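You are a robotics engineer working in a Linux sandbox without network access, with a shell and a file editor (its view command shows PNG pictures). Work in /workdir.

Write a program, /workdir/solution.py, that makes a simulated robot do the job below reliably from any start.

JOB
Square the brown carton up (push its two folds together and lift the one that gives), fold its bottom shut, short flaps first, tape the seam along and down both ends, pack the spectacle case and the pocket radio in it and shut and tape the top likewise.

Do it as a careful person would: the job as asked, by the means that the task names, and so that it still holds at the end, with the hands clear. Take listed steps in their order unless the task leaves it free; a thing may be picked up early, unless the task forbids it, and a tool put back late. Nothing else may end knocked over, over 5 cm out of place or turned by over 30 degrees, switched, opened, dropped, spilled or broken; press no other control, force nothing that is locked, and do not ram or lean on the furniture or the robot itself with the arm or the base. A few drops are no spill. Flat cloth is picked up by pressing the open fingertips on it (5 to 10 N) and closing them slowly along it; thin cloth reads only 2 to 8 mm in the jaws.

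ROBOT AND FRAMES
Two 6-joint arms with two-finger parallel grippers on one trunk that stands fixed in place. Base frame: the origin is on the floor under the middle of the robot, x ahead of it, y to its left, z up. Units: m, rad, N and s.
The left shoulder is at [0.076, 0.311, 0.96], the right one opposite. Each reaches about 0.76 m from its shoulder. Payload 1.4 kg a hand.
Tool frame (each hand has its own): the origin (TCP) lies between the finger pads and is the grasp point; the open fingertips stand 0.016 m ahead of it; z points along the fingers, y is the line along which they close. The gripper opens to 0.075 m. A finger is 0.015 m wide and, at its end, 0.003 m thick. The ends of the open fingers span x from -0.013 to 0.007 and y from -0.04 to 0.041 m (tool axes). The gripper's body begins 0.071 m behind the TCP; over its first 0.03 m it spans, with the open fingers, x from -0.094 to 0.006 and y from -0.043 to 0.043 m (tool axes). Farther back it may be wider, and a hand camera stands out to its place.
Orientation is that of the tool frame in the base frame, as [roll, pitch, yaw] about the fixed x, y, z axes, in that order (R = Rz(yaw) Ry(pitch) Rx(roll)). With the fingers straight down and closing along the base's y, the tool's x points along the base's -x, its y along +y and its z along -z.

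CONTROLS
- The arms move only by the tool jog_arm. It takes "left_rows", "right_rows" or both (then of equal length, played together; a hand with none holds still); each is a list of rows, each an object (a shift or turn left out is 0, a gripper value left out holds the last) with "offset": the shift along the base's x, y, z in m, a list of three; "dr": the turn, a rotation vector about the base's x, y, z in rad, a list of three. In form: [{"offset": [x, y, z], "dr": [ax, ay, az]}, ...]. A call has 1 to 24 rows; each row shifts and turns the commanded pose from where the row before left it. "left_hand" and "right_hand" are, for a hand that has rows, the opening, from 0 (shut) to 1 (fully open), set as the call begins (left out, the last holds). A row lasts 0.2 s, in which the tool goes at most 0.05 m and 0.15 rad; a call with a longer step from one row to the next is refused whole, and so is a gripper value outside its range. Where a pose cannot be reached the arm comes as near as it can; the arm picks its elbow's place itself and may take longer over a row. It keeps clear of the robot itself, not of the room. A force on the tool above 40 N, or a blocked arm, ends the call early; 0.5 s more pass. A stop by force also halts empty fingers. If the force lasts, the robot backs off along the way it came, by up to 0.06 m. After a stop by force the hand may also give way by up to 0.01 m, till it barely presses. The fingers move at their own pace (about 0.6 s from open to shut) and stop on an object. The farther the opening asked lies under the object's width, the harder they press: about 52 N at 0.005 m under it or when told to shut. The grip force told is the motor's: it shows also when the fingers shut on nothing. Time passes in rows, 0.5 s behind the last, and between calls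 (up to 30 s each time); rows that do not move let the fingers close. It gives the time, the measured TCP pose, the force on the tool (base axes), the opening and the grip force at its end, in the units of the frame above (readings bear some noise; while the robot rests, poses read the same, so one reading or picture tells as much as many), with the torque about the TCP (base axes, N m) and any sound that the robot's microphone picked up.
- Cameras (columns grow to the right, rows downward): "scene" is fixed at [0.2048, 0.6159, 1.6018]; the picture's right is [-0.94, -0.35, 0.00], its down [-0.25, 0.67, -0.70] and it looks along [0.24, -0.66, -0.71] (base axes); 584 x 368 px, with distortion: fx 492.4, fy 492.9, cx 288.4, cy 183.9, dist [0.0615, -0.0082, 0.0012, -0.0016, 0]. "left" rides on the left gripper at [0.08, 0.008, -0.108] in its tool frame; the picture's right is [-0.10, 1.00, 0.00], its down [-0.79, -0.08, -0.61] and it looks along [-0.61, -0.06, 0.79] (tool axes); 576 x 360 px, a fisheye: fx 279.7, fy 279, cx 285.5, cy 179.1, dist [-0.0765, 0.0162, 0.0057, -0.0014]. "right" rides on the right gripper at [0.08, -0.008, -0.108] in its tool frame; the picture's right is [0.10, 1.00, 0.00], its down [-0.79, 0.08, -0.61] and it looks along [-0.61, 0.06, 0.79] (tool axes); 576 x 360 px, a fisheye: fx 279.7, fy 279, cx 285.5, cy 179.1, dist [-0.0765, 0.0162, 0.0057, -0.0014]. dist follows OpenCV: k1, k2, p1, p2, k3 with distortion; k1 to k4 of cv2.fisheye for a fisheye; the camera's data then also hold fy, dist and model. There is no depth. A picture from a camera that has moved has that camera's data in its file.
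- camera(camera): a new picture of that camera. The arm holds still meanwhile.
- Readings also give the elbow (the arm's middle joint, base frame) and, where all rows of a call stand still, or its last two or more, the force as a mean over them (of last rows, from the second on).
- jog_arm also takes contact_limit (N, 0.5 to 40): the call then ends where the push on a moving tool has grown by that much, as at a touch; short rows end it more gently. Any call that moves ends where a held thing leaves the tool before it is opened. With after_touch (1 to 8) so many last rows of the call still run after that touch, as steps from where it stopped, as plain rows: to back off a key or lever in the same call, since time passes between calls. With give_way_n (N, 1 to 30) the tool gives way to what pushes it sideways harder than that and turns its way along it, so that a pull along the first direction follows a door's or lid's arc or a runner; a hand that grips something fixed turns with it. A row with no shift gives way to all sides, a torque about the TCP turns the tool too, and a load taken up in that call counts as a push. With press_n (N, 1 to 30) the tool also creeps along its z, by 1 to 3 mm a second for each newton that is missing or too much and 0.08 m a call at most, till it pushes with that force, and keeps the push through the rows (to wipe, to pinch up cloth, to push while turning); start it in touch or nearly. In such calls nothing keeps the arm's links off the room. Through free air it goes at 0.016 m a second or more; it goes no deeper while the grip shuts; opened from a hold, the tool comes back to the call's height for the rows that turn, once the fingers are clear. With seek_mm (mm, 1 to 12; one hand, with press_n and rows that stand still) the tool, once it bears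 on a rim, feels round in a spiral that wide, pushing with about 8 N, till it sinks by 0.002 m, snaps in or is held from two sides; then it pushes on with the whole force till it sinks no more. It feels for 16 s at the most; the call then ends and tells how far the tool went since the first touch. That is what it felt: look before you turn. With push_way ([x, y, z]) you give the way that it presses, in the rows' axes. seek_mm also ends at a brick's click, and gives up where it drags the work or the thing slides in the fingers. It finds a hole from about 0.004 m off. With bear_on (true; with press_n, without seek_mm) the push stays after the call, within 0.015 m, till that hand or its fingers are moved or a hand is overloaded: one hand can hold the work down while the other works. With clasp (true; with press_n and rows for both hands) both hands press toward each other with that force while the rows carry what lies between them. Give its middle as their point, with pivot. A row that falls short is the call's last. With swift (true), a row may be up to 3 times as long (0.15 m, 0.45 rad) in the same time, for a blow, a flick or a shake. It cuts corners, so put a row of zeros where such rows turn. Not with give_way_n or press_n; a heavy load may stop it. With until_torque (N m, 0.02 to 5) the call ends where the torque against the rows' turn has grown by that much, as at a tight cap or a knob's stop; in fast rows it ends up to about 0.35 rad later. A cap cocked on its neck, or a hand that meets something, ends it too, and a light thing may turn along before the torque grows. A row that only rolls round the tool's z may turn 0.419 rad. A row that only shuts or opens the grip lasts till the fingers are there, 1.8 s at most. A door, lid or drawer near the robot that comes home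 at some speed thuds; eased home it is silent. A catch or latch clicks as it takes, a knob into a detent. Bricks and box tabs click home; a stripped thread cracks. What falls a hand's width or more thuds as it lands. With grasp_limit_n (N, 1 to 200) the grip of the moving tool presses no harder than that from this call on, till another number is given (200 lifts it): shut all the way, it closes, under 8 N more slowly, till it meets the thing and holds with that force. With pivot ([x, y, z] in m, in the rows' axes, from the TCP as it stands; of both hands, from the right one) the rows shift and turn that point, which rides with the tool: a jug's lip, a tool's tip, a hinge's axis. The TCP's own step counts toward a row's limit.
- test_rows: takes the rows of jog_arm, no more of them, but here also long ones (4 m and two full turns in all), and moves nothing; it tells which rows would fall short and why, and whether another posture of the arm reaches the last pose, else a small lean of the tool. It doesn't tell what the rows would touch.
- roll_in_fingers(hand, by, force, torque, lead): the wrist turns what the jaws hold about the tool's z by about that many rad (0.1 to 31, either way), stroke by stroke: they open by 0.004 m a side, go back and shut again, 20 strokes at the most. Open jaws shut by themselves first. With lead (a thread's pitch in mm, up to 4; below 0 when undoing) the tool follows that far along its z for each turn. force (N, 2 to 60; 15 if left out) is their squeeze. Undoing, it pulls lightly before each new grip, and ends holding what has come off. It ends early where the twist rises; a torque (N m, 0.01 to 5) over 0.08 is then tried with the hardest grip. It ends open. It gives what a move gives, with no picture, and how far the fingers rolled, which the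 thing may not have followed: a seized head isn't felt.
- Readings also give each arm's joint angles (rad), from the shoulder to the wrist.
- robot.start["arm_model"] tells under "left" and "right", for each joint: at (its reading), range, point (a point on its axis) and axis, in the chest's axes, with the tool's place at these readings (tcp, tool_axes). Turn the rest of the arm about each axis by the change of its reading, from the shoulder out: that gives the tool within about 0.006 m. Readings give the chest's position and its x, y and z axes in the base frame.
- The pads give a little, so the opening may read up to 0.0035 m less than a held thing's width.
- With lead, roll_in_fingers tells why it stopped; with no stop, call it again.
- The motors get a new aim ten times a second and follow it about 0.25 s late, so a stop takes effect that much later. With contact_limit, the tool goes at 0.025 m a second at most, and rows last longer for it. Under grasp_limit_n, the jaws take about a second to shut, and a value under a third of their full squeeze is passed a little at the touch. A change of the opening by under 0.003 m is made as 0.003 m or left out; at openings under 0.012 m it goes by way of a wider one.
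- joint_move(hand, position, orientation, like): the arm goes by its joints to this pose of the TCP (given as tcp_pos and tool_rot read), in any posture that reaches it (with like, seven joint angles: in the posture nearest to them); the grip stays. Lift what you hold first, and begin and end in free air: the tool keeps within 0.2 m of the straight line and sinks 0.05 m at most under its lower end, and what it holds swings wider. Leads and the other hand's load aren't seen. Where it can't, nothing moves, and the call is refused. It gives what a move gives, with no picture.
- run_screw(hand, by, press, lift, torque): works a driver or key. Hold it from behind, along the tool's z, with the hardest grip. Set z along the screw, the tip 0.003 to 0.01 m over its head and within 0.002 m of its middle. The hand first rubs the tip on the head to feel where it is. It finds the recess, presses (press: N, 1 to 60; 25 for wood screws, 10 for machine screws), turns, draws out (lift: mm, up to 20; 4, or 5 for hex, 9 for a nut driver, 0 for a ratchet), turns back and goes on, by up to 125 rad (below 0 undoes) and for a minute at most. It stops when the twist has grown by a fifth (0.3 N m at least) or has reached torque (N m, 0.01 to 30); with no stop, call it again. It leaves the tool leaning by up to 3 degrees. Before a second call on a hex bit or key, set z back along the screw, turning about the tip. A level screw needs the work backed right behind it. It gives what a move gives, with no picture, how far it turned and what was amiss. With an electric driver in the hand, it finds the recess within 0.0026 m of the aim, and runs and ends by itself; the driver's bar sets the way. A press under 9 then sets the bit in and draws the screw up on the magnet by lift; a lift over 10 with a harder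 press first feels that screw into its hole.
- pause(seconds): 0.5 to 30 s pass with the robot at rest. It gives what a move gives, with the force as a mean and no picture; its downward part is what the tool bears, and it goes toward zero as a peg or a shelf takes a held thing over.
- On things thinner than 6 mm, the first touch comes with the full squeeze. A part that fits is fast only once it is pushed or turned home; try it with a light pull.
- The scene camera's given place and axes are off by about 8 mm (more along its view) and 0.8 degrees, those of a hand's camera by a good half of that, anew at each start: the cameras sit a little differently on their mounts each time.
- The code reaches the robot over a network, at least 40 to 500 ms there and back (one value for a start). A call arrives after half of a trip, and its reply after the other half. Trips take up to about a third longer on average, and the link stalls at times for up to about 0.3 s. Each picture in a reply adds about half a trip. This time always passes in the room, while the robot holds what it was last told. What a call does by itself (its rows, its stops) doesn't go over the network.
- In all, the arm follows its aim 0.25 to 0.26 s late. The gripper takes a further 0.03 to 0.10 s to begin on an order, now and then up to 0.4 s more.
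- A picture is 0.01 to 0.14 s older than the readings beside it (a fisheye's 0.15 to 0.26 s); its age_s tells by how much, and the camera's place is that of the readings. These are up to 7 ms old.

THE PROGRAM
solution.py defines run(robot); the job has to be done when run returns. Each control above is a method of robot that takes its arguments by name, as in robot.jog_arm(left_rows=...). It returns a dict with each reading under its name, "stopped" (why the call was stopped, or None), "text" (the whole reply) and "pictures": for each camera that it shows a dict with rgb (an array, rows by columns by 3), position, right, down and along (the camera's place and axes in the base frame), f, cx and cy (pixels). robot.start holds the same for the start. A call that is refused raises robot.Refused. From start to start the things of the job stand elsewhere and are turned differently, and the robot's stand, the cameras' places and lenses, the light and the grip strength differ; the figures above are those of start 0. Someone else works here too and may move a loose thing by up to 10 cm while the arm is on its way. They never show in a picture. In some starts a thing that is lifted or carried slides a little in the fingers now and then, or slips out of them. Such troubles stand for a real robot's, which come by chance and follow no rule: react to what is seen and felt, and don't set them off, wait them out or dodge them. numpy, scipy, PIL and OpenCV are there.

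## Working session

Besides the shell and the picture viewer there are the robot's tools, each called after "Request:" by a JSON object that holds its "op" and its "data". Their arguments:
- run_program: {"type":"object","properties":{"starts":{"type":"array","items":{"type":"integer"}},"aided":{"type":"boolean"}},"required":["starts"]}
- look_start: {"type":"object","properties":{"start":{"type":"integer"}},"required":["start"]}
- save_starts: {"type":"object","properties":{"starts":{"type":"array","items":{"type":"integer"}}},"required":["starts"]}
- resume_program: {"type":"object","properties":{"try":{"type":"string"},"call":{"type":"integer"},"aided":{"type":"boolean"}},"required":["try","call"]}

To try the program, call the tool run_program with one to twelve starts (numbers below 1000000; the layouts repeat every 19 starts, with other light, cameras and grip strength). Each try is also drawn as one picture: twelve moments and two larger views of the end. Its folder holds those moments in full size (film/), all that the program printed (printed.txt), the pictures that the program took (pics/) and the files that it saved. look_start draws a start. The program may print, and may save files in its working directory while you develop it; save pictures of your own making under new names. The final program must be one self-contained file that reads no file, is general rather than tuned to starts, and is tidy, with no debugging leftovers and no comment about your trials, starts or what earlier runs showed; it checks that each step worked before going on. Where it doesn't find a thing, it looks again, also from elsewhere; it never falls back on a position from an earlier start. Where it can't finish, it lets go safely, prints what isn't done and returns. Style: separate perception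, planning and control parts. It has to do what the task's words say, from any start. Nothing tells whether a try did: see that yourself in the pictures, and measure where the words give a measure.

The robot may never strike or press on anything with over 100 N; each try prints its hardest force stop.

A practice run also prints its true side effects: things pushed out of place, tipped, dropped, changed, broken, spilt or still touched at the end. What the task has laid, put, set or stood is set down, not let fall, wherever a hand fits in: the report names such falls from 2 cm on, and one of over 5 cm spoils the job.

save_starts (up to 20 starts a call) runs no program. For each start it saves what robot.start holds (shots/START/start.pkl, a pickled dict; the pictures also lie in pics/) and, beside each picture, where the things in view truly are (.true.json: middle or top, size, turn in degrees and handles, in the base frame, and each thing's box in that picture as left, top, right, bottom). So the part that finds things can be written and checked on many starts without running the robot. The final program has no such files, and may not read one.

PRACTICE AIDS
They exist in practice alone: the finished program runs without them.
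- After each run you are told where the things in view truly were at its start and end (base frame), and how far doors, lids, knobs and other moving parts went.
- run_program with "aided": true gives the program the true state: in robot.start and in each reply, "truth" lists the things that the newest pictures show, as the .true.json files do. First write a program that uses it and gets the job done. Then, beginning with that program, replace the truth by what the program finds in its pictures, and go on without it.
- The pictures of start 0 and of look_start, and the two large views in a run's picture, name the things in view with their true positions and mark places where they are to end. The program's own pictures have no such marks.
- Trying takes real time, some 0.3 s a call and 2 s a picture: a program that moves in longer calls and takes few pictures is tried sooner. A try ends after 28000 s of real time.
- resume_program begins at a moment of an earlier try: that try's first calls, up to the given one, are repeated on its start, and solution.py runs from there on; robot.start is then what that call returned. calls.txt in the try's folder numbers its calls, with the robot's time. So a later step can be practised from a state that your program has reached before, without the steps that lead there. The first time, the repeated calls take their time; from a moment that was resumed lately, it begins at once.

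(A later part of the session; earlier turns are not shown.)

```bash
cd /workdir/dev/src; sed -n 381,740p 5_planning.py
```

```text
    def on(self, thing, up=0.0, force=ZERO):
        """The aim that holds the thing where it is, or above that."""
        return Aim(thing.centre + up * UP, thing.axes @ self.axes, force, self.in_tool(ZERO))

    def before(self, thing, back=BACK):
        """The aim from which the open fingers go straight to the thing, and from which their camera sees it."""
        aim = self.on(thing)
        return aim.moved(-back * unit(aim.axes[:, 2] - 0.15 * UP))

    def stations(self, thing):
        """The aims before, at and after the taking of a thing."""
        return [self.before(thing), self.on(thing), self.on(thing, 0.06)]

    def skewed(self, hand, thing, boxes):
        """The grasp, turned as little as will let the hand reach a thing; the closing fingers then turn the thing.

        Also gives how easy that is.
        """
        def axes(skews):
            return turned(np.radians(skews) @ np.eye(3)[[0, 2]]) @ self.axes

        def rate(skews):
            tcp = poses_of(self.stations(thing))[0]
            eases = ease(hand, tcp, np.stack([thing.axes @ axes(skews)] * 3, 1), [boxes] * 3, hand_spheres(self.opening))
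            return np.minimum(eases.min(-1), 0.55) - norm(skews) / 50

        score, skew = maximise(rate, (0, 0), (10, 10), 40, 5)
        return replace(self, axes=axes(skew)), score


CARRYINGS = [Grasp(Gun, np.array([ahead, 0, 0]), tool(0, tilt)) for ahead, tilt in ((0, 20), (0.012, 31), (0.02, 41))]
TAPING = Grasp(Gun, np.array([0.028, 0, 0.002]), tool(0, 14, 180))
RIM_PINCHES = [Grasp(Tray, np.array([along, across, 0.014]), tool(turn, tilt)) for along in (-0.108, 0.108)
               for across in (-0.04, 0.04) for turn in (-90, 90) for tilt in (10, 18, 26, 34)]


def taking_ease(hand, grasps, thing, boxes):
    """How easily a hand takes a thing in each of the grasps."""
    tcp, axes = map(np.array, zip(*(poses_of(grasp.stations(thing)) for grasp in grasps)))
    return ease(hand, tcp, axes, [boxes] * 3, hand_spheres(grasps[0].opening)).min(-1)


class Seam:
    """The way of the tape over a standing carton, from its right end to its left.

    A station is the roller's place along the carton and above its top, and the dip of the gun's nose.
    """
    WALL, OVER, LOW = END + Gun.ROLLER_RADIUS, Gun.ROLLER_RADIUS, -0.045
    START = [(0.175, -0.01, 80), (0.155, LOW, 80), (WALL, LOW, 80), (WALL, 0.0, 80), (0.07, OVER, 79)]
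    MIDDLE = [(0.03, OVER, 52), (-0.02, OVER, 40)]
    FINISH = [(-0.07, OVER, 35), (-0.11, OVER, 30), (-WALL, -0.01, 28), (-WALL, LOW, 28), (-WALL, LOW, 56)]
    HOLDS = np.array([(0, 0.012, -64, 55, 64), (0, 0.024, -57, 55, 61), (-0.015, 0.031, -58, 58, 74),
                      (-0.028, 0.033, -57, 60, 75), (-0.01, 0.031, -52, 58, 61), (-0.026, 0.038, -52, 58, 66),
                      (-0.02, 0.036, -50, 58, 60), (-0.028, 0.042, -50, 61, 68), (-0.04, 0.058, -43, 56, 57)])

    def __init__(self, carton, grasp=TAPING):
        self.carton, self.along, self.grasp, self.aside = carton, carton.along, grasp, 0.05 * carton.across + 0.02 * UP
        self.tilt = np.interp(norm((carton.top - ARMS['left'].base) * [1, 1, 0]) + 0.3 * (carton.top[2] - 0.905),
                              [0.58, 0.7], [38, 60])

    def rolling(self, along, up, dip, push=0.0, lift=0.0):
        gun = frame(-self.carton.across, self.along * cos(dip) - UP * sin(dip))
        return Aim(self.carton.top + along * self.along + up * UP, gun @ self.grasp.axes,
                   push * self.along + lift * UP, self.grasp.in_tool(Gun.ROLLER))

    def pressing(self, up=0.0, force=ZERO):
        """The left hand's open fingers on both long flaps."""
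        return Aim(self.carton.top - 0.025 * self.along + up * UP, tool(self.carton.yaw, self.tilt), force)

    def swept(self, stations):
        """Spheres round the right arm and the gun at the stations."""
        q = ARMS['right'].solve(*poses_of([self.rolling(*station) for station in stations]))[0]
        return ARMS['right'].spheres(q, self.grasp.shape()).reshape(-1, 4)

    def ease(self, boxes):
        aims = [self.rolling(*station) for station in self.START + self.MIDDLE + self.FINISH]
        taping = ease('right', *poses_of(aims), [boxes] * len(aims), self.grasp.shape())
        pressing = ease('left', *poses_of([self.pressing(), self.pressing(0.07)]), [boxes] * 2, hand_spheres(0.05),
                        self.swept(self.START[:-1]))
        return min(taping.min(), pressing.min(), self.steadying_ease(boxes)(self.HOLDS).max() + 0.25)

    def steadying_ease(self, boxes):
        """A function that rates rows of holds on the top: the tip's place along and across, its swing, tilt and roll."""
        carton, shape = self.carton, hand_spheres(0)
        stations = ((ZERO, self.swept(self.FINISH)), (self.aside, self.swept(self.START[-1:] + self.MIDDLE)))

        def rate(holds):
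            points, axes = self.holds(holds)
            eases = [ease('left', (points + shift - axes @ TIP)[:, None], axes[:, None], [boxes + carton.hull()], shape, other)
                     for shift, other in stations]
            return np.minimum(np.min(eases, 0)[:, 0], 0.9) - np.abs(holds[:, :2]) @ [3, 10]

        return rate

    def holds(self, holds):
        offsets = np.clip(holds[:, :2], [-0.055, 0], [0.055, 0.062])
        points = self.carton.top + offsets @ np.array([self.along, self.carton.across]) + 0.002 * UP
        return points, tool(self.carton.yaw + holds[:, 2], holds[:, 3], holds[:, 4])

    def steadying(self, boxes):
        """Where the left fingertips can hold the carton down, near its middle and clear of the tape gun's finish."""
        rate = self.steadying_ease(boxes)
        score, best = maximise(rate, self.HOLDS[np.argmax(rate(self.HOLDS))], [0.02, 0.01, 8, 6, 15], 64, 8)
        points, axes = self.holds(best[None])
        note('steadying', score, best)
        return Aim(points[0], axes[0])


class Stroke(namedtuple('Stroke', 'wall side angle hold', defaults=[0])):
    """A fingertip's push on a flap: how far aside from its middle, and to which angle.

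    With `hold`, the flap comes to lie on something at about that angle, and the tip then bears on it that much harder.
    """

    def angle_at(self, carton, bend):
        return min(carton.flaps[self.wall] + bend, self.angle)

    def touch(self, carton, bend, off=0.0):
        """The fingertip's place when the flap is bent by so much, and the flap's normal."""
        angle = self.angle_at(carton, bend)
        reach = np.interp(angle, [0, 50, 140], [0.064, 0.058, 0.042]) if self.wall < NEAR else 0.054
        point, normal = carton.on_flap(self.wall, angle, reach, self.side)
        return point + off * normal, normal

    def holds(self, carton, bend):
        return self.hold > 0 and carton.flaps[self.wall] + bend > self.angle + 1

    def force(self, carton, bend):
        """The push on the flap; on an upright one it also bears down, which keeps the carton from sliding."""
        angle, normal = self.angle_at(carton, bend), self.touch(carton, bend)[1]
        push = np.interp(angle, [0, 100, 143, 154], [3, 3.5, 5, 7]) if self.wall < NEAR else 5.5
        push *= np.interp(angle - carton.flaps[self.wall], [0, 25], [0.3, 1])
        return -push * (normal + 0.25 * max(cos(angle), 0) * UP) - self.hold * self.holds(carton, bend) * UP


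def full_bend(carton, strokes):
    return max(stroke.angle - carton.flaps[stroke.wall] for stroke in strokes.values())


def folding_attitude(hand, carton, strokes, boxes, other=None):
    """A hand's attitude for its stroke. Unless the other hand's spheres are given, it keeps to its half of the carton.

    A hand that is to hold a short flap leaves room for the far flap to be folded.
    """
    stroke, shares, offs = strokes[hand], (0, 0, 0.25, 0.5, 0.75, 1), (0.025, 0.004, 0.004, 0.004, 0.004, 0.004)
    if other is None:
        axes = yawed(carton.yaw - 45 * (stroke.wall >= NEAR))
        boxes = boxes + [Box(carton.centre - SIDES[hand] * 0.096 * axes[:, 0], axes, np.array([0.1, 0.2, 0.4]))]
    bends = np.multiply(shares, full_bend(carton, {hand: stroke}))
    scenes = [boxes + carton.folded({s.wall: s.angle_at(carton, bend) for s in strokes.values()}).parts() for bend in bends]
    if stroke.hold and stroke.wall < NEAR:
        scenes[-1] += [carton.folded({FAR: angle}).parts()[3 * FAR + 1] for angle in (20, 35, 50, Creasing.DEEPEST)]
    return attitude(hand, [stroke.touch(carton, bend, off)[0] for bend, off in zip(bends, offs)], shares, scenes, other)


def easiest_strokes(carton, choices, boxes, others):
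    """The first choice of strokes that is easy enough, else the easiest; and the hands' attitudes for it."""
    best = (-np.inf,)
    for strokes in choices:
        found = {hand: folding_attitude(hand, carton, strokes, boxes, others.get(hand)) for hand in strokes}
        score = min(score for _, score in found.values())
        note('strokes', list(strokes.values()), [score for _, score in found.values()])
        if score > best[0]:
            best = score, strokes, {hand: axes for hand, (axes, _) in found.items()}
        if score > 0.7:
            break
    return best[1:]


def folding_place(carton, world):
    """Where, and how turned, both hands reach the standing carton's short flaps with ease."""
    def rate(there):
        away = np.hypot(3 * (there.x - 0.42), 2 * (there.y + 0.13)) + 0.015 * abs(there.yaw + 80)
        return min(footing(there, world), 1) - away

    return best_place(carton, rate, [0.44, -0.16, -80], [0.03, 0.05, 4])


def taping_place(carton, world, content=0.0):
    """Where, and how turned, the standing carton is best taped."""
    boxes = world.surroundings(Gun.name)

    def rate(there):
        shut = there.folded(dict.fromkeys(range(4), 90))
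        placing = min(footing(shut, world), (there.x - world.front - 0.07) / 0.02)
        away = 1.5 * np.hypot(there.x - 0.44, there.y + 0.11) + 0.01 * abs(there.yaw + 39)
        return min(Seam(shut).ease(boxes), placing, 1) - away

    return best_place(carton, rate, [0.47, -0.13, -40], [0.025, 0.04, 5], content)


def tipping_place(carton, world):
    """Where the standing carton is best tipped away from the robot."""
    def rate(there):
        lying = Carton(*(there.place + 0.04 * there.across)[:2], there.yaw, shut=True)
        edge = there.x - carton.depth * there.across[0] - END * abs(there.along[0]) - world.front
        placing = min(footing(there, world), footing(lying, world), edge / 0.02 + 2.5, 1)
        return placing - 2 * np.hypot(there.x - 0.43, there.y + 0.12) - 0.015 * abs(there.yaw + 78)

    return best_place(carton, rate, [0.45, -0.15, -78], [0.03, 0.04, 6])


def clear_place(carton, world):
    """The nearest place at which the carton leaves the reserved places free."""
    def rate(there):
        return min(footing(there, world), 1) - 3 * there.apart(carton) - 0.005 * abs(there.yaw + 70)

    return best_place(carton, rate, [carton.x, carton.y - 0.03, -60], [0.02, 0.05, 10], 0.3)


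def carrying_for(guns, world):
    """The first grasp that takes the tape gun with ease at each of these places, else the easiest."""
    boxes = world.surroundings(Gun.name)
    return max(CARRYINGS, key=lambda grasp: round(min(grasp.skewed('right', gun, boxes)[1] for gun in guns), 2))


def parking_place(gun, carrying, work, world):
    """Where the tape gun can be laid down from the carrying grasp and taken in the taping grasp, clear of the work."""
    boxes, body = world.surroundings(Gun.name), Gun.own_spheres()[:, :3]

    def rate(there):
        aims = [grasp.on(there, up) for grasp in (carrying, TAPING) for up in (0, 0.09)]
        way = np.array([body @ on.axes.T + on.centre for on in (gun.toward(there, share) for share in (0.3, 0.6, 1))])
        clear = min((norm((way[-1] - work.place)[:, :2]).min() - 0.17) / 0.05, box_distance(way, boxes).min() / 0.04,
                    (there.x - world.front - 0.02) / 0.04)
        eases = ease('right', *poses_of(aims), [boxes] * len(aims), hand_spheres(0.055))
        return min(eases.min(), clear, 1) - norm(there.place - gun.place) - 0.002 * abs(there.yaw - gun.yaw)

    return best_place(gun, rate, [gun.x - 0.03, -0.58, 55], [0.03, 0.05, 15])


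def resting_place(home, carrying, world):
    """The place nearest to its own at which the tape gun can be laid down from a grasp."""
    boxes = world.surroundings(Gun.name)

    def rate(there):
        aims = [carrying.on(there, up) for up in (0, 0.08)]
        away = np.hypot(norm(there.place - home.place + 0.075 * (there.along - home.along)), 0.0015 * (there.yaw - home.yaw))
        return min(ease('right', *poses_of(aims), [boxes] * 2, hand_spheres(0.055)).min(), 0.45) - 6 * away

    return best_place(home, rate, [home.x, home.y, home.yaw], [0.015, 0.015, 8])


class Packing:
    """How the left hand stands an item in the carton: toward its right end, clear of the left flap's sweep.

    The item is gripped near that end, so that the hand's camera fits in too, and leans so that the fingers do.
    """
    BERTHS = {Case: (0.03, 0.025, 10, 0.038), Radio: (0.042, -0.032, -10, 0.025), FlatRadio: (0.042, -0.034, -16, 0.025)}

    def __init__(self, kind, turn=0, tilt=41):
        self.kind, self.turn = kind, turn
        self.along, self.across, self.lean, ahead = self.BERTHS[kind]
        self.grasp = Grasp(kind, ahead * heading(turn) + max(kind.half[2] - 0.013, 0.023 - kind.half[2]) * UP, tool(turn, tilt))

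    def way(self, carton):
        """The item over the flaps, within them, and in its place."""
        stations = ((self.kind.half[0] - 0.093, 0.6, 0.187), (self.along, 0.8, 0.135), (self.along, 1, 2 * CARD + 0.002))
        return [self.kind(*(carton.place + along * carton.along + share * self.across * carton.across)[:2],
                          carton.yaw + self.turn, TABLE + up, share * self.lean * cos(self.turn))
                for along, share, up in stations]

    def retaking(self, item, carton):
        """How the hand must have an item that lies in the carton: it leans the more, the nearer that is to a wall."""
        there = self.way(carton)[-1]
        place = item.place + (there.place - item.place) @ item.along * item.along
        lean = np.degrees(np.arctan((place - carton.place) @ there.across / 0.095))
        return replace(there.at(place, there.yaw + wrap(item.yaw - there.yaw, 180)), lean=lean)

    def ease(self, stations, boxes):
        aims = [self.grasp.on(item) for item in stations]
        return ease('left', *poses_of(aims), [boxes] * len(aims), hand_spheres(self.kind.width + 0.01)).min()


PACKINGS = {kind: [Packing(kind, turn, tilt) for tilt in (39, 44, 49) for turn in (0, 180)] for kind in Packing.BERTHS}


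def packing_for(item, carton, boxes):
    """The way round, and the hand's tilt, at which an item is most easily taken and stood in the carton."""
    def rate(packing):
        taking = packing.grasp.skewed('left', item, boxes + carton.hull())[1]
        return round(min(taking, packing.ease(packing.way(carton), boxes)), 2)

    note('packing for', [rate(packing) for packing in PACKINGS[type(item)]])
    return max(PACKINGS[type(item)], key=rate)


def is_berthed(item, carton):
    """Whether an item in the carton is out of the left flap's sweep; the case must also leave room for the radio."""
    core = core_of(item)[0]
    corners = (core.centre + lattice((-1, 1), (-1, 1), 1) * core.half @ core.axes.T - carton.centre) @ carton.axes
    from_hinge = np.hypot(corners[:, 0] + HALF_LENGTH, HINGE_HEIGHT[LEFT] - corners[:, 2]).min() - item.rounding
    return from_hinge > FLAP - 0.007 and (not isinstance(item, Case) or corners[:, 1].min() - item.rounding > -0.024)


def drawing_for(item, carton, boxes):
    """The hand, and its aim as a function of the share of the way, for a fingertip that draws an item to its berth."""
    lead = 0.55 * item.half[0]
    start = item.centre + lead * np.sign(item.along @ carton.along) * item.along + item.half[2] * UP
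    goal = carton.place + carton.axes @ [HALF_LENGTH - item.half[0] + lead, 1.2 * Packing.BERTHS[type(item)][1], start[2]]
    stations = ((0, 0.14), (0, 0.07), (0, 0.004), (1, 0.004), (1, 0.07), (1, 0.14))
    points, shares = [start + share * (goal - start) + up * UP for share, up in stations], [at[0] for at in stations]
    found = {hand: attitude(hand, points, shares, [boxes + carton.parts()] * len(points)) for hand in HANDS}
    hand = max(HANDS, key=lambda hand: found[hand][1])
    return hand, lambda share: Aim(start + share * (goal - start), found[hand][0](share))


def nominal_packing(world):
    return Carton(max(0.43, world.front + 0.1), -0.13, -55, lying=False, shut=True)


def packing_place(carton, world, content=0.0):
    """Where the open carton is within easy reach of the left hand, and out of its way as it takes the items."""
    boxes, liked = world.surroundings(), nominal_packing(world)
    packings = [(item, packing_for(item, liked, world.surroundings(item.name))) for item in world.items]
    q = ARMS['left'].solve(*poses_of([aim for item, packing in packings for aim in packing.grasp.stations(item)]))[0]
    taking = ARMS['left'].spheres(q, hand_spheres(OPEN))

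    def rate(there):
        reach = min(packing.ease(packing.way(there), boxes) for _, packing in packings)
        clear = (box_distance(taking[..., :3], there.hull()) - taking[..., 3]).min() / 0.04
        away = 1.5 * norm(there.place - liked.place) + 0.005 * abs(there.yaw - liked.yaw)
        return min(reach, clear, footing(there, world), 1) - away

    return best_place(carton, rate, [liked.x, liked.y - 0.02, liked.yaw], [0.03, 0.05, 10], content)


def pinch_for(trays, world):
    """The pinch on its rim that slides the tray most easily between these places, and how easy that is."""
    here, boxes, eases = world.things[Tray.name], world.obstacles(Tray.name, Case.name, Radio.name), []
    for tray in trays:
        items = [box for item in world.items for box in here.carries(item, tray).hull()]
        eases.append(taking_ease('left', RIM_PINCHES, tray, boxes + items))
    eases = np.min(eases, 0)
    return RIM_PINCHES[np.argmax(np.minimum(eases, 0.7).round(2))], eases.max()


def tray_place(world):
    """Where the tray leaves room for the work and has its items within easy reach."""
    tray, work, leaflet = world.things[Tray.name], nominal_packing(world).hull(), world.things[Leaflet.name].hull()
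    squaring = Squaring(squaring_place(world.without(Tray.name, Case.name, Radio.name)))
    backing = ARMS['left'].spheres(squaring.postures('left')[0], hand_spheres(0))

    def clearance(there):
        return min(plan_distance(there.hull()[0], box) for box in world.carton.hull() + leaflet)

    def rate(there):
        reach = min(taking_ease('left', [packing.grasp for packing in PACKINGS[type(item)]], tray.carries(item, there),
                                work + leaflet).max() for item in world.items)
        inside = min(there.x - world.front - 0.1, world.left - there.y - 0.11, max(tray.x, world.front + 0.2) - there.x)
        way = min(clearance(tray.toward(there, share)) for share in (0.2, 0.5, 1)) - min(clearance(tray), 0.02)
        moving = min(pinch_for([tray, there], world)[1] + 0.4, inside / 0.02 + 1, way / 0.005 + 1.2)
        laden = there.hull() + [box for item in world.items for box in tray.carries(item, there).hull()]
        free = min((box_distance(backing[..., :3], laden) - backing[..., 3]).min() / 0.04 + 0.4,
                   plan_distance(there.hull()[0], work[0]) / 0.07)
        return min(reach + 0.3, free, moving, 1) - 1.5 * there.apart(tray)

    return best_place(tray, rate, [tray.x - 0.02, tray.y + 0.06, tray.yaw], [0.03, 0.05, 10], 0.45)
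```

```bash
cd /workdir/dev/src; cat 6_control.py
```

```text
# ======================================================================================================================
# Control
# ======================================================================================================================
class Arms:
    """Drives the soft arms. Their commands lead the aims by what the wanted force, the load and friction take."""
    MOST_BIAS, MOST_LEAD = np.array([0.04, 0.04, 0.04, 0.1, 0.1, 0.1]), 0.115

    def __init__(self, robot, calibration):
        self.robot, self.calibration, self.reading = robot, calibration, robot.start
        self.command = {hand: read_pose(self.reading, hand) for hand in HANDS}
        self.aim = {hand: Aim(*self.pose(hand), at=ZERO) for hand in HANDS}
        self.bias = {hand: np.zeros(6) for hand in HANDS}
        self.load = {hand: None for hand in HANDS}
        self.sounds = ''

    def pose(self, hand):
        offsets, shift = self.calibration.offsets(hand)
        tcp, axes = ARMS[hand].pose(read_joints(self.reading, hand) + offsets)
        return tcp + shift, axes

    def point(self, hand, at=TIP):
        tcp, axes = self.pose(hand)
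        return tcp + axes @ at

    def joints(self, hand):
        return ARMS[hand].solve(*self.pose(hand))[0]

    def gap(self, hand):
        return self.reading[hand + '_finger_gap']

    def grips(self, hand, kind):
        """Whether the fingers are as far apart as such a thing is wide, or a little more if it sits askew."""
        return -0.006 < self.gap(hand) - kind.width < 0.2 * kind.width + 0.002

    def shape(self, hand, gap=0.0):
        """Spheres round the hand and what it carries, in the tool frame."""
        return self.load[hand].shape() if self.load[hand] else hand_spheres(max(gap, self.gap(hand)))

    def spheres(self, hand):
        return ARMS[hand].spheres(self.joints(hand), self.shape(hand))

    def held(self, hand):
        return self.load[hand].held(*self.pose(hand))

    def call(self, control, **arguments):
        try:
            reply = getattr(self.robot, control)(**arguments)
        except self.robot.Refused as refusal:
            raise Trouble(f'the robot refused a call: {refusal}') from None
        if 'left_tcp_pos' in reply:
            self.reading = reply
        self.sounds += str(reply.get('heard', ''))
        return reply

    def wait(self, seconds):
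        self.call('pause', seconds=seconds)

    def relax(self, hand):
        """Makes the pose that the hand is in its command."""
        self.command[hand] = read_pose(self.reading, hand)
        self.call('joint_move', hand=hand, position=list(self.reading[hand + '_tcp_pos']),
                  orientation=list(self.reading[hand + '_tool_rot']), like=list(self.reading[hand + '_joint angles']))

    def follow(self, paths, step, **options):
        """Takes the commands of the hands through their lists of poses, in rows of at most `step`."""
        rows = {hand: [] for hand in paths}
        last = {hand: self.command[hand] for hand in paths}
        for poses in zip(*paths.values()):
            moves = [(tcp - last[hand][0], turn_between(last[hand][1], axes)) for hand, (tcp, axes) in zip(paths, poses)]
            count = int(max(max(norm(shift) / step, norm(turn) / 0.145) for shift, turn in moves)) + 1
            for hand, (shift, turn) in zip(paths, moves):
                rows[hand] += [{'offset': (shift / count).tolist(), 'dr': (turn / count).tolist()}] * count
            last = dict(zip(paths, poses))
        for first in range(0, max(map(len, rows.values())), 24):
            reply = self.call('jog_arm', **{hand + '_rows': rows[hand][first:first + 24] for hand in rows}, **options)
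            if reply['stopped']:
                self.command = {hand: read_pose(self.reading, hand) for hand in HANDS}
                raise Trouble(reply['stopped'])
            if any('out of reach' in key for key in reply):
                for hand in paths:
                    self.relax(hand)
                raise Trouble('a pose was out of reach')
        self.command.update(last)

    def lead(self, hand, aim):
        """The command that brings the tool to an aim."""
        arm, load = ARMS[hand], self.load[hand]
        offsets, shift = self.calibration.offsets(hand)
        q = arm.solve(*aim.moved(-shift).pose())[0]
        ahead = self.bias[hand] - offsets + arm.lead(q, aim.at, aim.bearable(hand, self.MOST_LEAD).force)
        if load:
            ahead = ahead + arm.lead(q, load.in_tool(load.kind.MASS_CENTRE), load.kind.WEIGHT * UP)
        return arm.pose(np.clip(q + ahead, arm.LOW + 0.01, arm.HIGH - 0.01))

    def send(self, aims, step=0.02, **options):
        """Moves each hand through its list of aims. Gives how far each is off its last aim."""
        self.aim.update({hand: path[-1] for hand, path in aims.items()})
        self.follow({hand: [self.lead(hand, aim) for aim in path] for hand, path in aims.items()}, step, **options)
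        return {hand: self.point(hand, path[-1].at) - path[-1].point for hand, path in aims.items()}

    def learn(self, hand, excused=ZERO):
        """Takes most of the hand's error into its commands, but for the part that is due to what it touches."""
        wanted = ARMS[hand].solve(*self.aim[hand].moved(excused).pose())[0]
        self.bias[hand] = np.clip(self.bias[hand] + 0.7 * (wanted - self.joints(hand)), -self.MOST_BIAS, self.MOST_BIAS)

    def sweep(self, aims_at, values, step=0.02):
        """Moves the hands through the aims that a function gives them for each of the values."""
        stations = [aims_at(value) for value in values]
        return self.send({hand: [aims[hand] for aims in stations] for hand in stations[0]}, step)

    def track(self, aims_at, values, step=0.02, feel=ZERO):
        """Sweeps and learns; in the direction `feel` the hands' places are left to what they touch."""
        errors = self.sweep(aims_at, values, step)
        for hand, error in errors.items():
            self.learn(hand, feel * (error @ feel))
        return errors

    def reach(self, aims, step=0.02, within=0.003):
        """Goes straight to one aim for each hand, in free air, and trims."""
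        for _ in range(3):
            errors = self.track(lambda _: aims, range(2), step)
            if max(norm(error) for error in errors.values()) < within:
                break

    def grip(self, hand, gap, rows=5, **options):
        self.follow({hand: [self.command[hand]] * rows}, 0.01, **{hand + '_hand': gap / OPEN}, **options)

    def travel(self, hand, aim, boxes, gap=None):
        """Goes to an aim round the boxes and the other arm, slowly where they are near. The fingers go to `gap`."""
        arm, here, shape, other = ARMS[hand], self.joints(hand), self.shape(hand, gap or 0.0), self.spheres(OTHER[hand])
        goal, margin = arm.solve(*aim.pose())
        way = route(arm, here, goal, shape, boxes, other)
        if margin < 0 or way is None:
            raise Trouble(f'the {hand} hand finds no way to {aim.point.round(2)}')
        joints = np.vstack([np.linspace(first, last, 150) for first, last in zip([here, *way], way)])
        tcp, axes = arm.pose(joints)
        moves = np.maximum(norm(np.diff(tcp, axis=0)), 0.3 * norm(turn_between(axes[:-1], axes[1:])))
        free = room(arm.spheres(joints[1:], shape), boxes, other).min(-1)
        rows = np.cumsum(moves / np.clip(0.55 * free, 0.014, 0.037))
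        path = [Aim(tcp[k], axes[k], at=ZERO) for k in np.searchsorted(rows, np.arange(1, rows[-1]))]
        self.bias[hand] = np.zeros(6)
        self.send({hand: path + [aim]}, 0.048, **({} if gap is None else {hand + '_hand': gap / OPEN}))


class Roller:
    """Runs the tape gun's roller over a carton by feel. `felt` is how far the carton has proved to be off its place."""

    def __init__(self, arms, seam):
        self.arms, self.seam, self.felt, self.error = arms, seam, ZERO, ZERO

    def roll(self, *stations, feel=ZERO, step=0.01, heed=0.008):
        """Rolls through the stations, feeling for the carton in the direction `feel`. Gives the sounds on the way."""
        def aims_at(station):
            aim = self.seam.rolling(*station)
            return {'right': aim.moved(self.felt, aim.force)}

        self.arms.sounds = ''
        self.error = self.arms.track(aims_at, stations * (2 if len(stations) == 1 else 1), step, feel)['right']
        self.felt = np.clip(self.felt + feel * np.clip(self.error @ feel, -heed, heed), -0.025, 0.025)
        note('roll', stations[-1], self.error @ self.seam.carton.axes, self.felt @ self.seam.carton.axes, np.degrees(turn_between(self.seam.rolling(*stations[-1]).axes, self.arms.pose('right')[1]) @ self.seam.carton.axes).round(), (self.arms.reading['right_force'] @ self.seam.carton.axes).round(), self.arms.sounds)
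        if norm(self.error) > 0.045:
            raise Trouble('the roller has left its way')
        return self.arms.sounds

    def roll_each(self, stations, **options):
        return ''.join(self.roll(station, **options) for station in stations)


class Eyes:
    """Takes the pictures and keeps the world up to date with them."""

    def __init__(self, arms, world):
        self.arms, self.world, self.calibration, self.tints = arms, world, arms.calibration, {}

    def view(self, name, picture, reading):
        joints = {hand: read_joints(reading, hand) for hand in HANDS}
        robot = np.vstack([ARMS[hand].spheres(joints[hand], hand_spheres(reading[hand + '_finger_gap'])) for hand in HANDS])
        view = View(name, picture, joints.get(name), robot, self.tints.get(name))
        self.tints[name] = view.tint
        return self.calibration.correct(view)

    def shoot(self, names=HANDS + ('scene',)):
        self.arms.wait(0.5)
        return [self.view(name, self.arms.call('camera', camera=name)['pictures'][name], self.arms.reading)
                for name in names]

    def first_views(self):
        """New views and those from the start; the open fingers in them tell where the hands' cameras sit."""
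        start = self.arms.robot.start
        views = self.shoot()
        views += [self.view(name, picture, start) for name, picture in start['pictures'].items()]
        for hand in HANDS:
            self.calibration.mount[hand] = mount_shift(hand, [view for view in views if view.name == hand])
        return [self.calibration.correct(view) for view in views]

    def survey(self, views):
        """Looks for all things anywhere on the table. Tells whether those of the job were found."""
        things = [search(views, Carton(0.48, -0.2, -90, corner=2), (0.2, 0.35, 90))[0],
                  search(views, Gun(0.48, -0.45, 0), (0.2, 0.45, 180))[0]]
        for view in views:
            if view.name in HANDS:
                align(view, things)
        sightings = self.calibration.fit(views, things, [], (14, 10, 7, 5, 3, 3))
        self.calibration.learn(sightings[0])
        things = [sighting.thing for sighting in sightings]
        views = [self.calibration.correct(view) for view in views]
        radio = search(views, Radio(0.48, 0.15, 0), (0.2, 0.3, 90))[0]
        things += [radio, search(views, Case(radio.x, radio.y, radio.yaw), (0.2, 0.2, 90))[0]]
        sightings = self.calibration.fit(views, things, [])
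        self.calibration.learn(sightings[0])
        carton, gun, radio, case = (sighting.thing for sighting in sightings)
        tray = search(views, Tray(*(radio.place + case.place)[:2] / 2, case.yaw), (0.06, 0.06, 30))[0]
        leaflet = search(views, Leaflet(0.7, -0.15, -90), (0.18, 0.3, 40))[0]
        carton = carton.at(carton.place, wrap(carton.yaw + 90, 180) - 90)
        for thing in (carton, gun.at(gun.place, wrap(gun.yaw)), radio, case, tray, leaflet):
            self.world.put(thing)
        self.world.front = table_edge(views, np.array([0.05, -0.5, 0]), heading(0), 0.6 * heading(90))[0]
        corner = np.array([self.world.front + 0.02, tray.y + 0.62, 0])
        self.world.left = table_edge(views, corner, heading(-90), 0.15 * heading(0))[1]
        note('survey', [s.agreement for s in sightings], self.world.things, self.world.front, self.world.left)
        return all(sighting.agreement > 0.42 for sighting in sightings)

    def sighting(self, views, guess, screens, spread=None):
        """Fits a thing to the views, after a search within a spread if one is given."""
        views = [self.calibration.correct(view) for view in views]
        guess = search(views, guess, spread, screens)[0] if spread else guess
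        return self.calibration.fit(views, [guess], screens, (20, 14, 9, 6, 4, 3))[0]

    def locate(self, name, views):
        """Fits a thing where it should be, else near there, in each state that it may be in. Tells if it was found."""
        guesses, screens = (self.world.things[name], *self.world.otherwise[name]), self.world.surroundings(name)
        screens += self.world.carton.parts() if name != Carton.name else []
        screens += [box for hand in HANDS if self.arms.load[hand] for box in self.arms.held(hand).parts()]
        found = []
        for guesses, spread in ((guesses, None), (dict.fromkeys([*guesses, *guesses[0].fallen()]), guesses[0].roaming)):
            found += [self.sighting(views, guess, screens, spread) for guess in guesses]
            best = max(found, key=lambda sighting: sighting.worth)
            note('locate', name, found[-len(guesses):])
            if best.worth > 0.78:
                break
        if best.worth < 0.55:
            return False
        self.calibration.learn(best)
        self.world.put(best.thing)
        return True

    def locate_load(self, hand, views):
        """Finds how a thing sits in the fingers. Tells whether it was seen."""
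        reaches = (30, 20, 14, 9, 6, 4, 3)
        held, agreement, _, _ = self.calibration.fit(views, [self.arms.held(hand)], self.world.obstacles(), reaches)[0]
        tcp, axes = self.arms.pose(hand)
        note('load', agreement, (tcp - held.centre) @ held.axes - self.arms.load[hand].point, np.degrees(turn_between(held.axes.T @ axes, self.arms.load[hand].axes)))
        if agreement > 0.5:
            self.arms.load[hand] = Grasp(held.kind, (tcp - held.centre) @ held.axes, held.axes.T @ axes)
        return agreement > 0.5
```

```bash
cd /workdir/dev/src; sed -n 1,320p 7_skills.py
```

```text
# ======================================================================================================================
# Skills
# ======================================================================================================================
class Worker:
    """The single things that the robot can do at this table. Each looks before it touches and checks what came of it."""

    def __init__(self, robot):
        self.world, self.arms = World(), Arms(robot, Calibration())
        self.eyes = Eyes(self.arms, self.world)
        self.holding, self.taken, self.slipped, self.packing, self.tape_laid = {}, {}, set(), None, False

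    # ---------------------------------------------------------------------------------------------- going and looking
    def go(self, aims, gap=None, boxes=None):
        """Takes the hands to their aims, first the one whose aim is freer of the other arm."""
        def freedom(hand):
            spheres = ARMS[hand].spheres(ARMS[hand].solve(*aims[hand].pose())[0], self.arms.shape(hand))
            return room(spheres, [], self.arms.spheres(OTHER[hand]))[spheres[:, 2] > TABLE + 0.06].min()

        for hand in sorted(aims, key=freedom, reverse=True):
            self.arms.travel(hand, aims[hand], boxes or self.world.obstacles(), gap)

    def survey(self):
        unseen = [span((0.2, -0.9, 0.7), (1.2, 0.6, 0.81)), span((0.57, -0.9, 0.7), (1.2, 0.6, 1.01))]
        views = []
        for eyes, targets in ((((0.27, 0.15, 1.15), (0.27, -0.42, 1.15)), (0.03, -0.4)),
                              (((0.33, 0.0, 1.1), (0.35, -0.6, 1.1)), (0.12, -0.55)),
                              (((0.35, 0.33, 1.1), (0.3, -0.22, 1.12)), (0.22, -0.22))):
            for hand, eye, y in zip(HANDS, eyes, targets):
                aim = viewpoint(hand, np.array([0.5, y, TABLE]), np.array(eye), unseen, self.arms.spheres(OTHER[hand]))
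                self.go({hand: aim}, OPEN, unseen)
            views += self.eyes.shoot() if views else self.eyes.first_views()
            if self.eyes.survey(views):
                return
        raise Trouble('not all things of the job were found')

    def lookout(self, hand, thing, offset, boxes=()):
        """An aim from which the hand's camera sees a thing; the offset is ahead, outward and up from it."""
        eye = thing.centre + np.multiply(offset, [1, -SIDES[hand], 1])
        return viewpoint(hand, thing.centre, eye, [*self.world.obstacles(), *thing.hull(), *boxes],
                         self.arms.spheres(OTHER[hand]))

    def stand_by(self, hand, carton):
        """Takes an idle hand to where it sees the carton and leaves room round it and above it."""
        kept_free = Box(carton.place + TABLE * UP, yawed(carton.yaw), np.array([0.2, 0.18, 0.42]))
        self.go({hand: self.lookout(hand, carton, (-0.1, 0.4, 0.24), [kept_free])})

    def free_hands(self):
        return [hand for hand in HANDS if hand not in self.holding and not self.arms.load[hand]]

    def inspect(self, name):
        """Finds a thing anew, with the free hands' cameras taken to one good viewpoint after another.

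        The carton is looked at from both sides, a smaller thing by the hand on its side, an item also in the carton.
        """
        thing, carton = self.world.things[name], self.world.carton
        nearer = 'left' if thing.y > -0.2 or carton.holds(thing) else 'right'
        hands = [hand for hand in self.free_hands() if name == Carton.name or hand == nearer]
        outlooks = [(thing, offset) for offset in ((-0.17, 0.2, 0.24), (-0.05, 0.24, 0.2), (-0.2, 0.13, 0.32))]
        if isinstance(thing, Item) and carton.shut:
            inward = [(carton, (-0.03, 0.03, 0.27)), (carton, (-0.01, 0.0, 0.32))]
            outlooks = inward + outlooks if carton.holds(thing) else outlooks + inward
        for target, offset in outlooks:
            for hand in hands:
                self.go({hand: self.lookout(hand, target, offset)})
            if self.eyes.locate(name, self.eyes.shoot()):
                return self.world.things[name]
        raise Trouble(f'the {name} is not to be seen as it should be')

    def check(self, name):
        """Finds a thing anew, from where the cameras are if that will do. Gives it."""
        return self.world.things[name] if self.eyes.locate(name, self.eyes.shoot()) else self.inspect(name)

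    def approach(self, name, plan, gap):
        """Takes the hands to the first aims of a plan for a thing, anew if the thing proves to be elsewhere.

        The plan gives those aims and the rest of itself; this gives that rest.
        """
        confirmed = None
        for _ in range(5):
            thing = self.world.things[name]
            aims, rest = plan(thing)
            self.go(aims, gap)
            if self.holding or self.eyes.locate(name, self.eyes.shoot()) or thing is confirmed:
                if thing.apart(self.world.things[name]) < 0.02:
                    return rest
            else:
                confirmed = self.inspect(name)
                for hand in set(self.free_hands()) - set(aims):
                    self.stand_by(hand, self.world.carton)
        raise Trouble(f'the {name} does not stay where it is')

    def recover(self):
        """Frees the hands after something has gone wrong. A thing that is still in the fingers stays there."""
        arms, world = self.arms, self.world
        self.holding.clear()
        arms.wait(1)
        for hand in HANDS:
            grasp = arms.load[hand]
            if grasp and not arms.grips(hand, grasp.kind):
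                held, arms.load[hand] = arms.held(hand), None
                thing = grasp.kind(*held.centre[:2], bearing(held.axes[:, 0]))
                world.put(thing, *thing.fallen())
                self.slipped.add(thing.name)
            arms.aim[hand], arms.bias[hand] = Aim(*arms.pose(hand), at=ZERO), np.zeros(6)
        arms.send({hand: [arms.aim[hand]] for hand in HANDS}, 0.01)
        boxes = [box for thing in world.things.values() for box in thing.parts()]
        for hand in HANDS:
            if not arms.load[hand] and arms.gap(hand) > 0.001:
                arms.grip(hand, min(arms.gap(hand) + 0.015, OPEN), grasp_limit_n=200)
            if room(arms.spheres(hand), world.obstacles()).min() < 0.025:
                shift = way_out(hand, *arms.pose(hand), arms.shape(hand), boxes, arms.spheres(OTHER[hand]))
                arms.send({hand: [arms.aim[hand].moved(shift)]}, 0.012)

    # ---------------------------------------------------------------------------------------------------- squaring up
    def drag(self, target):
        """Slides the flat carton to a place under two fingertips. The pressing arms flex, so they aim a little short."""
        def spot(hand, carton):
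            return carton.place + {'left': -0.145, 'right': 0.12}[hand] * carton.along + (TABLE + 3 * CARD) * UP

        def plan(carton):
            boxes = self.world.surroundings()
            axes = {hand: attitude(hand, [spot(hand, carton) + 0.05 * UP, spot(hand, carton), spot(hand, target)],
                                   [0, 0, 1], [boxes] * 3, tilt=30)[0] for hand in HANDS}
            return {hand: Aim(spot(hand, carton) + 0.05 * UP, axes[hand](0)) for hand in HANDS}, axes

        def aims_at(share, up=0.0, force=6.0):
            there = carton.toward(target.at(target.place - 0.007 * heading(-15), target.yaw + 2), share)
            points = {hand: spot(hand, there) + landed[hand] + up * UP for hand in HANDS}
            return {hand: Aim(points[hand], axes[hand](share), -force * UP).bearable(hand, 0.055) for hand in HANDS}

        axes = self.approach(Carton.name, plan, 0.0)
        carton, landed = self.world.carton, dict.fromkeys(HANDS, ZERO)
        self.arms.reach(aims_at(0, 0.015, 0), within=0.005)
        landed = {hand: error * [1, 1, 0] for hand, error in self.arms.track(aims_at, [0, 0], 0.012, UP).items()}
        note('drag', 0, *landed.values())
        shares = [*np.linspace(0, 1, 2 + int(carton.apart(target) / 0.02)), 1]
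        for first, last in zip(shares, shares[1:]):
            errors = self.arms.track(aims_at, np.linspace(first, last, 4)[1:], feel=UP)
            note('drag', last, *errors.values())
        self.arms.sweep(lambda up: aims_at(1, up, 0), [0, 0.05])
        self.world.put(carton.toward(target, 1))

    def prise(self, push, attitude):
        """Pushes the flat carton's folds together till the right one lifts, and lets it sink back as far as it will."""
        def plan(carton):
            squaring = Squaring(carton, attitude)
            return {'left': squaring.backing(0, 0, 0.04), 'right': squaring.prising(0, 0.032, 0.04)}, None

        def beside(off, force=0.0):
            return {'left': squaring.backing(0, force=0.5 * force * along - 6 * UP),
                    'right': squaring.prising(0, off, 0, -force * along - 3 * UP)}

        def pushing(corner):
            force = np.interp(corner, [12, 25, 45], [push, 11, 6])
            way = unit(squaring.left_fold + 0.08 * along - squaring.right_fold(corner))
            return {'left': squaring.backing(corner, force=0.9 * force * along - 6 * UP),
                    'right': squaring.prising(corner, force=force * way)}

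        def easing(corner):
            return {'left': squaring.backing(30, force=2 * along - 3 * UP),
                    'right': squaring.prising(corner, 0.004 + 0.02 * (45 - corner) / 30)}

        self.approach(Carton.name, plan, 0.0)
        squaring, along = Squaring(self.world.carton, attitude), self.world.carton.along
        self.world.put(squaring.raised(11), squaring.raised(2), squaring.raised(30))
        self.arms.reach({hand: aim.moved(0.012 * UP) for hand, aim in beside(0.032).items()})
        self.arms.sweep(beside, [0.032], 0.006)
        self.arms.sweep(lambda force: beside(0, force), [6], 0.0045)
        self.arms.sweep(pushing, [2], 0.01)
        self.arms.sweep(pushing, np.linspace(2, 14, 8))
        self.arms.sweep(pushing, np.linspace(16, 45, 14))
        self.arms.sweep(easing, np.linspace(42, 14, 8))
        self.arms.send({'left': [squaring.backing(20, 0.004, 0.006), squaring.backing(20, 0.015, 0.04)],
                        'right': [squaring.prising(14, 0.035), squaring.prising(14, 0.035, 0.04)]})

    def erect(self, seconds):
        """Raises the walls past square and holds them there, so that they spring back to square."""
        def plan(carton):
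            squaring = Squaring(carton)
            return {'left': squaring.backing(carton.corner, 0, 0.04),
                    'right': squaring.ramping(carton.corner, 0.042, 0.01)}, None

        def raising(corner):
            push = np.interp(corner, [12, 45, 90, 110, 125], [8, 4, 3, 1, 0])
            down = np.interp(corner, [12, 30, 70, 90, 125], [0, 1, 3, 4, 5])
            return {'left': squaring.backing(corner, force=0.8 * push * along - np.interp(corner, [45, 90], [6, 3]) * UP),
                    'right': squaring.ramping(corner, force=-push * along - down * UP)}

        self.approach(Carton.name, plan, 0.0)
        corner, along, squaring = self.world.carton.corner, self.world.carton.along, Squaring(self.world.carton)
        self.world.put(*map(squaring.raised, (106, 80, 55, 30, 11)))
        self.arms.reach({'left': squaring.backing(corner, 0, 0.012), 'right': squaring.ramping(corner, 0.032)})
        self.arms.send({'left': [squaring.backing(corner, force=-6 * UP)], 'right': [squaring.ramping(corner, 0.005)]}, 0.006)
        self.arms.sweep(raising, [corner], 0.01)
        self.arms.sweep(raising, np.linspace(corner, 106, 2 + int((106 - corner) / 4)))
        self.arms.send({'left': [squaring.backing(90, 0.008, 0.005), squaring.backing(90, 0.025, 0.035)]})
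        self.go({'left': self.lookout('left', squaring.raised(135), (-0.15, 0.26, 0.24))},
                boxes=self.world.surroundings() + self.world.carton.parts())
        self.arms.send({'right': [raising(corner)['right'] for corner in np.linspace(108, 140, 11)]})
        self.arms.wait(seconds)
        self.arms.send({'right': [squaring.ramping(corner, force=-UP) for corner in np.linspace(135, 110, 6)]
                        + [squaring.ramping(110 - back, 0.0007 * back, 0.0007 * back) for back in range(4, 41, 5)]})
        self.world.put(*map(squaring.raised, (88, 60, 30, 11)))

    def feel_pinch(self, what):
        if not 0.001 < self.arms.gap('left') < 2 * CARD:
            raise Trouble(f'the {what} is not between the fingers')

    def upend(self, target):
        """Stands the lying carton up at a place, with its near mouth on top."""
        def plan(carton):
            upending = Upending(carton, target).choose_pinch(self.world.surroundings())
            return {'left': upending.astride(Upending.BACK)}, upending.pinch

        self.stand_by('right', min(self.world.carton, target, key=lambda carton: carton.y))
        arms, pinch = self.arms, self.approach(Carton.name, plan, Upending.GAP)
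        upending = Upending(self.world.carton, target, pinch)
        arms.reach({'left': upending.astride(0.048)}, within=0.004)
        arms.send({'left': [upending.astride(0), upending.aim(0).moved(0.008 * UP, 0.4 * UP)]}, 0.012)
        arms.grip('left', 0.0, 7, grasp_limit_n=30)
        note('upend', 0, arms.gap('left'))
        self.feel_pinch('flap')
        self.world.put(target, upending.carton, replace(target, lying=True))
        for first in np.arange(0.04, 1, 0.12):
            errors = arms.track(lambda share: {'left': upending.aim(share, force=0.7 * (share < 0.95) * UP)},
                                np.linspace(first, first + 0.12, 5)[1:])
            note('upend', first + 0.12, arms.gap('left'), errors)
        arms.grip('left', 0.03, grasp_limit_n=200)
        arms.send({'left': [upending.aim(1, back) for back in (0.01, 0.06)]})

    # ------------------------------------------------------------------------------ moving the carton between two tips
    def clasp(self, way, outcome, stops, force, spin, apart=END):
        """Takes the carton between two fingertips on opposite walls, each `apart` from its middle, and moves them.

        For a carton and a share of the move, `way` gives the point between the tips, their yaw and the carton's boxes.
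        For a carton, `outcome` gives what it should be after the move. The hands turn by the rotation vector `spin`.
        """
        def spot(hand, carton, share, half):
            middle, yaw, _ = way(carton, share)
            return middle + SIDES[hand] * half * heading(yaw)

        def plan(carton):
            shares, offs = (0, 0, 0.25, 0.5, 0.75, 1, 1), (0.035, 0.005, 0.005, 0.005, 0.005, 0.005, 0.035)
            scenes = [way(carton, share)[2] + self.world.surroundings() for share in shares]
            points = {hand: [spot(hand, carton, share, apart + off) for share, off in zip(shares, offs)] for hand in HANDS}
            along = np.array([heading(way(carton, share)[1]) for share in shares])
            axes = {hand: attitude(hand, points[hand], shares, scenes, ways=-side * along, spin=spin)[0]
                    for hand, side in SIDES.items()}
            return {hand: Aim(points[hand][0], axes[hand](0)) for hand in HANDS}, axes

        def aims_at(share, off=0.0):
            along = heading(way(carton, share)[1])
            return {hand: Aim(spot(hand, carton, share, half + off), axes[hand](share), -side * force * along * (off == 0),
                              tip_toward(axes[hand](share), -side * along)).bearable(hand, 0.088)
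                    for hand, side in SIDES.items()}

        axes = self.approach(Carton.name, plan, 0.0)
        carton, half, reached = self.world.carton, apart, 0
        self.world.put(outcome(carton), carton)
        self.arms.reach(aims_at(0, 0.02), within=0.01)
        self.arms.reach(aims_at(0, 0.007), within=0.004)
        for share in [0, 0, *stops]:
            errors = self.arms.sweep(aims_at, np.linspace(reached, share, 4)[1:])
            along, reached = heading(way(carton, share)[1]), share
            wider = (errors['right'] - errors['left']) @ along / 2
            half += wider
            note('clasp', share, half, errors['left'], errors['right'])
            if abs(half - apart) > 0.012:
                raise Trouble('the carton is not between the fingertips')
            for hand, side in SIDES.items():
                self.arms.learn(hand, side * wider * along)
        self.arms.sweep(lambda off: aims_at(1, off), [1e-4, 0.015, 0.035])

    def shift(self, target):
        """Slides the squared carton toward another place: by its end walls, unless its long walls face the hands.

        An open carton is taken low, where the push neither topples nor shears it.
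        """
        def way(carton, share):
            there = carton.toward(target, share)
            return there.centre - below * UP, there.yaw - 90 * lengthwise, there.hull()

        start = self.world.carton
        lengthwise, below = start.yaw > -24, 0.0 if start.shut else 0.052 if start.lying else 0.015
        if lengthwise:
            target = target.at(target.place, max(target.yaw, -45))
        stops = np.linspace(0, 1, 2 + int(start.apart(target) / 0.025))
        self.clasp(way, lambda carton: carton.toward(target, 1), [*stops[1:], 1], 7.0 if start.shut else 5.0,
                   np.radians(target.yaw - start.yaw) * UP, SIDE if lengthwise else END)

    def tip_over(self):
        """Turns the standing carton away from the robot till it lies on a long wall.

        The hands turn with it, and keep its lower edge just off the table even if it trails them.
        """
        def way(carton, share):
            tilt = 90 * share
            axes = carton.axes @ about(0, -np.radians(tilt))
            rise = max(SIDE * sin(t) + carton.depth * cos(t) for t in (tilt, tilt * share ** 0.6))
            rise += np.interp(share, [0, 0.06, 0.6, 1], [0, 0.018, 0.01, 0])
            middle = carton.place + 0.04 * share * carton.across + (TABLE + rise) * UP
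            return middle - 0.025 * axes[:, 1], carton.yaw, [Box(middle, axes, np.array([END, SIDE, carton.depth]))]

        def outcome(carton):
            return Carton(*(carton.place + 0.04 * carton.across)[:2], carton.yaw, shut=True)

        self.clasp(way, outcome, [0.06, *np.linspace(0, 1, 9)[1:], 1], 12.0, -np.pi / 2 * self.world.carton.along)

    # -------------------------------------------------------------------------------------------------------- folding
    def fold(self, *choices):
        """Of several choices of strokes for the hands, makes the easiest; the fingertips stay on the flaps."""
        def plan(carton):
            others = {OTHER[hand]: self.arms.spheres(hand) for hand in self.holding}
            strokes, axes = easiest_strokes(carton, choices, self.world.surroundings(), others)
            return {hand: Aim(strokes[hand].touch(carton, 0, 0.025)[0], axes[hand](0)) for hand in strokes}, (strokes, axes)

        def aim(hand, bend, off=0.0):
            point, normal = strokes[hand].touch(carton, bend, off)
            turn = axes[hand](bend / full_bend(carton, {hand: strokes[hand]}))
            return Aim(point, turn, strokes[hand].force(carton, bend) * (off == 0), tip_toward(turn, -normal))
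```

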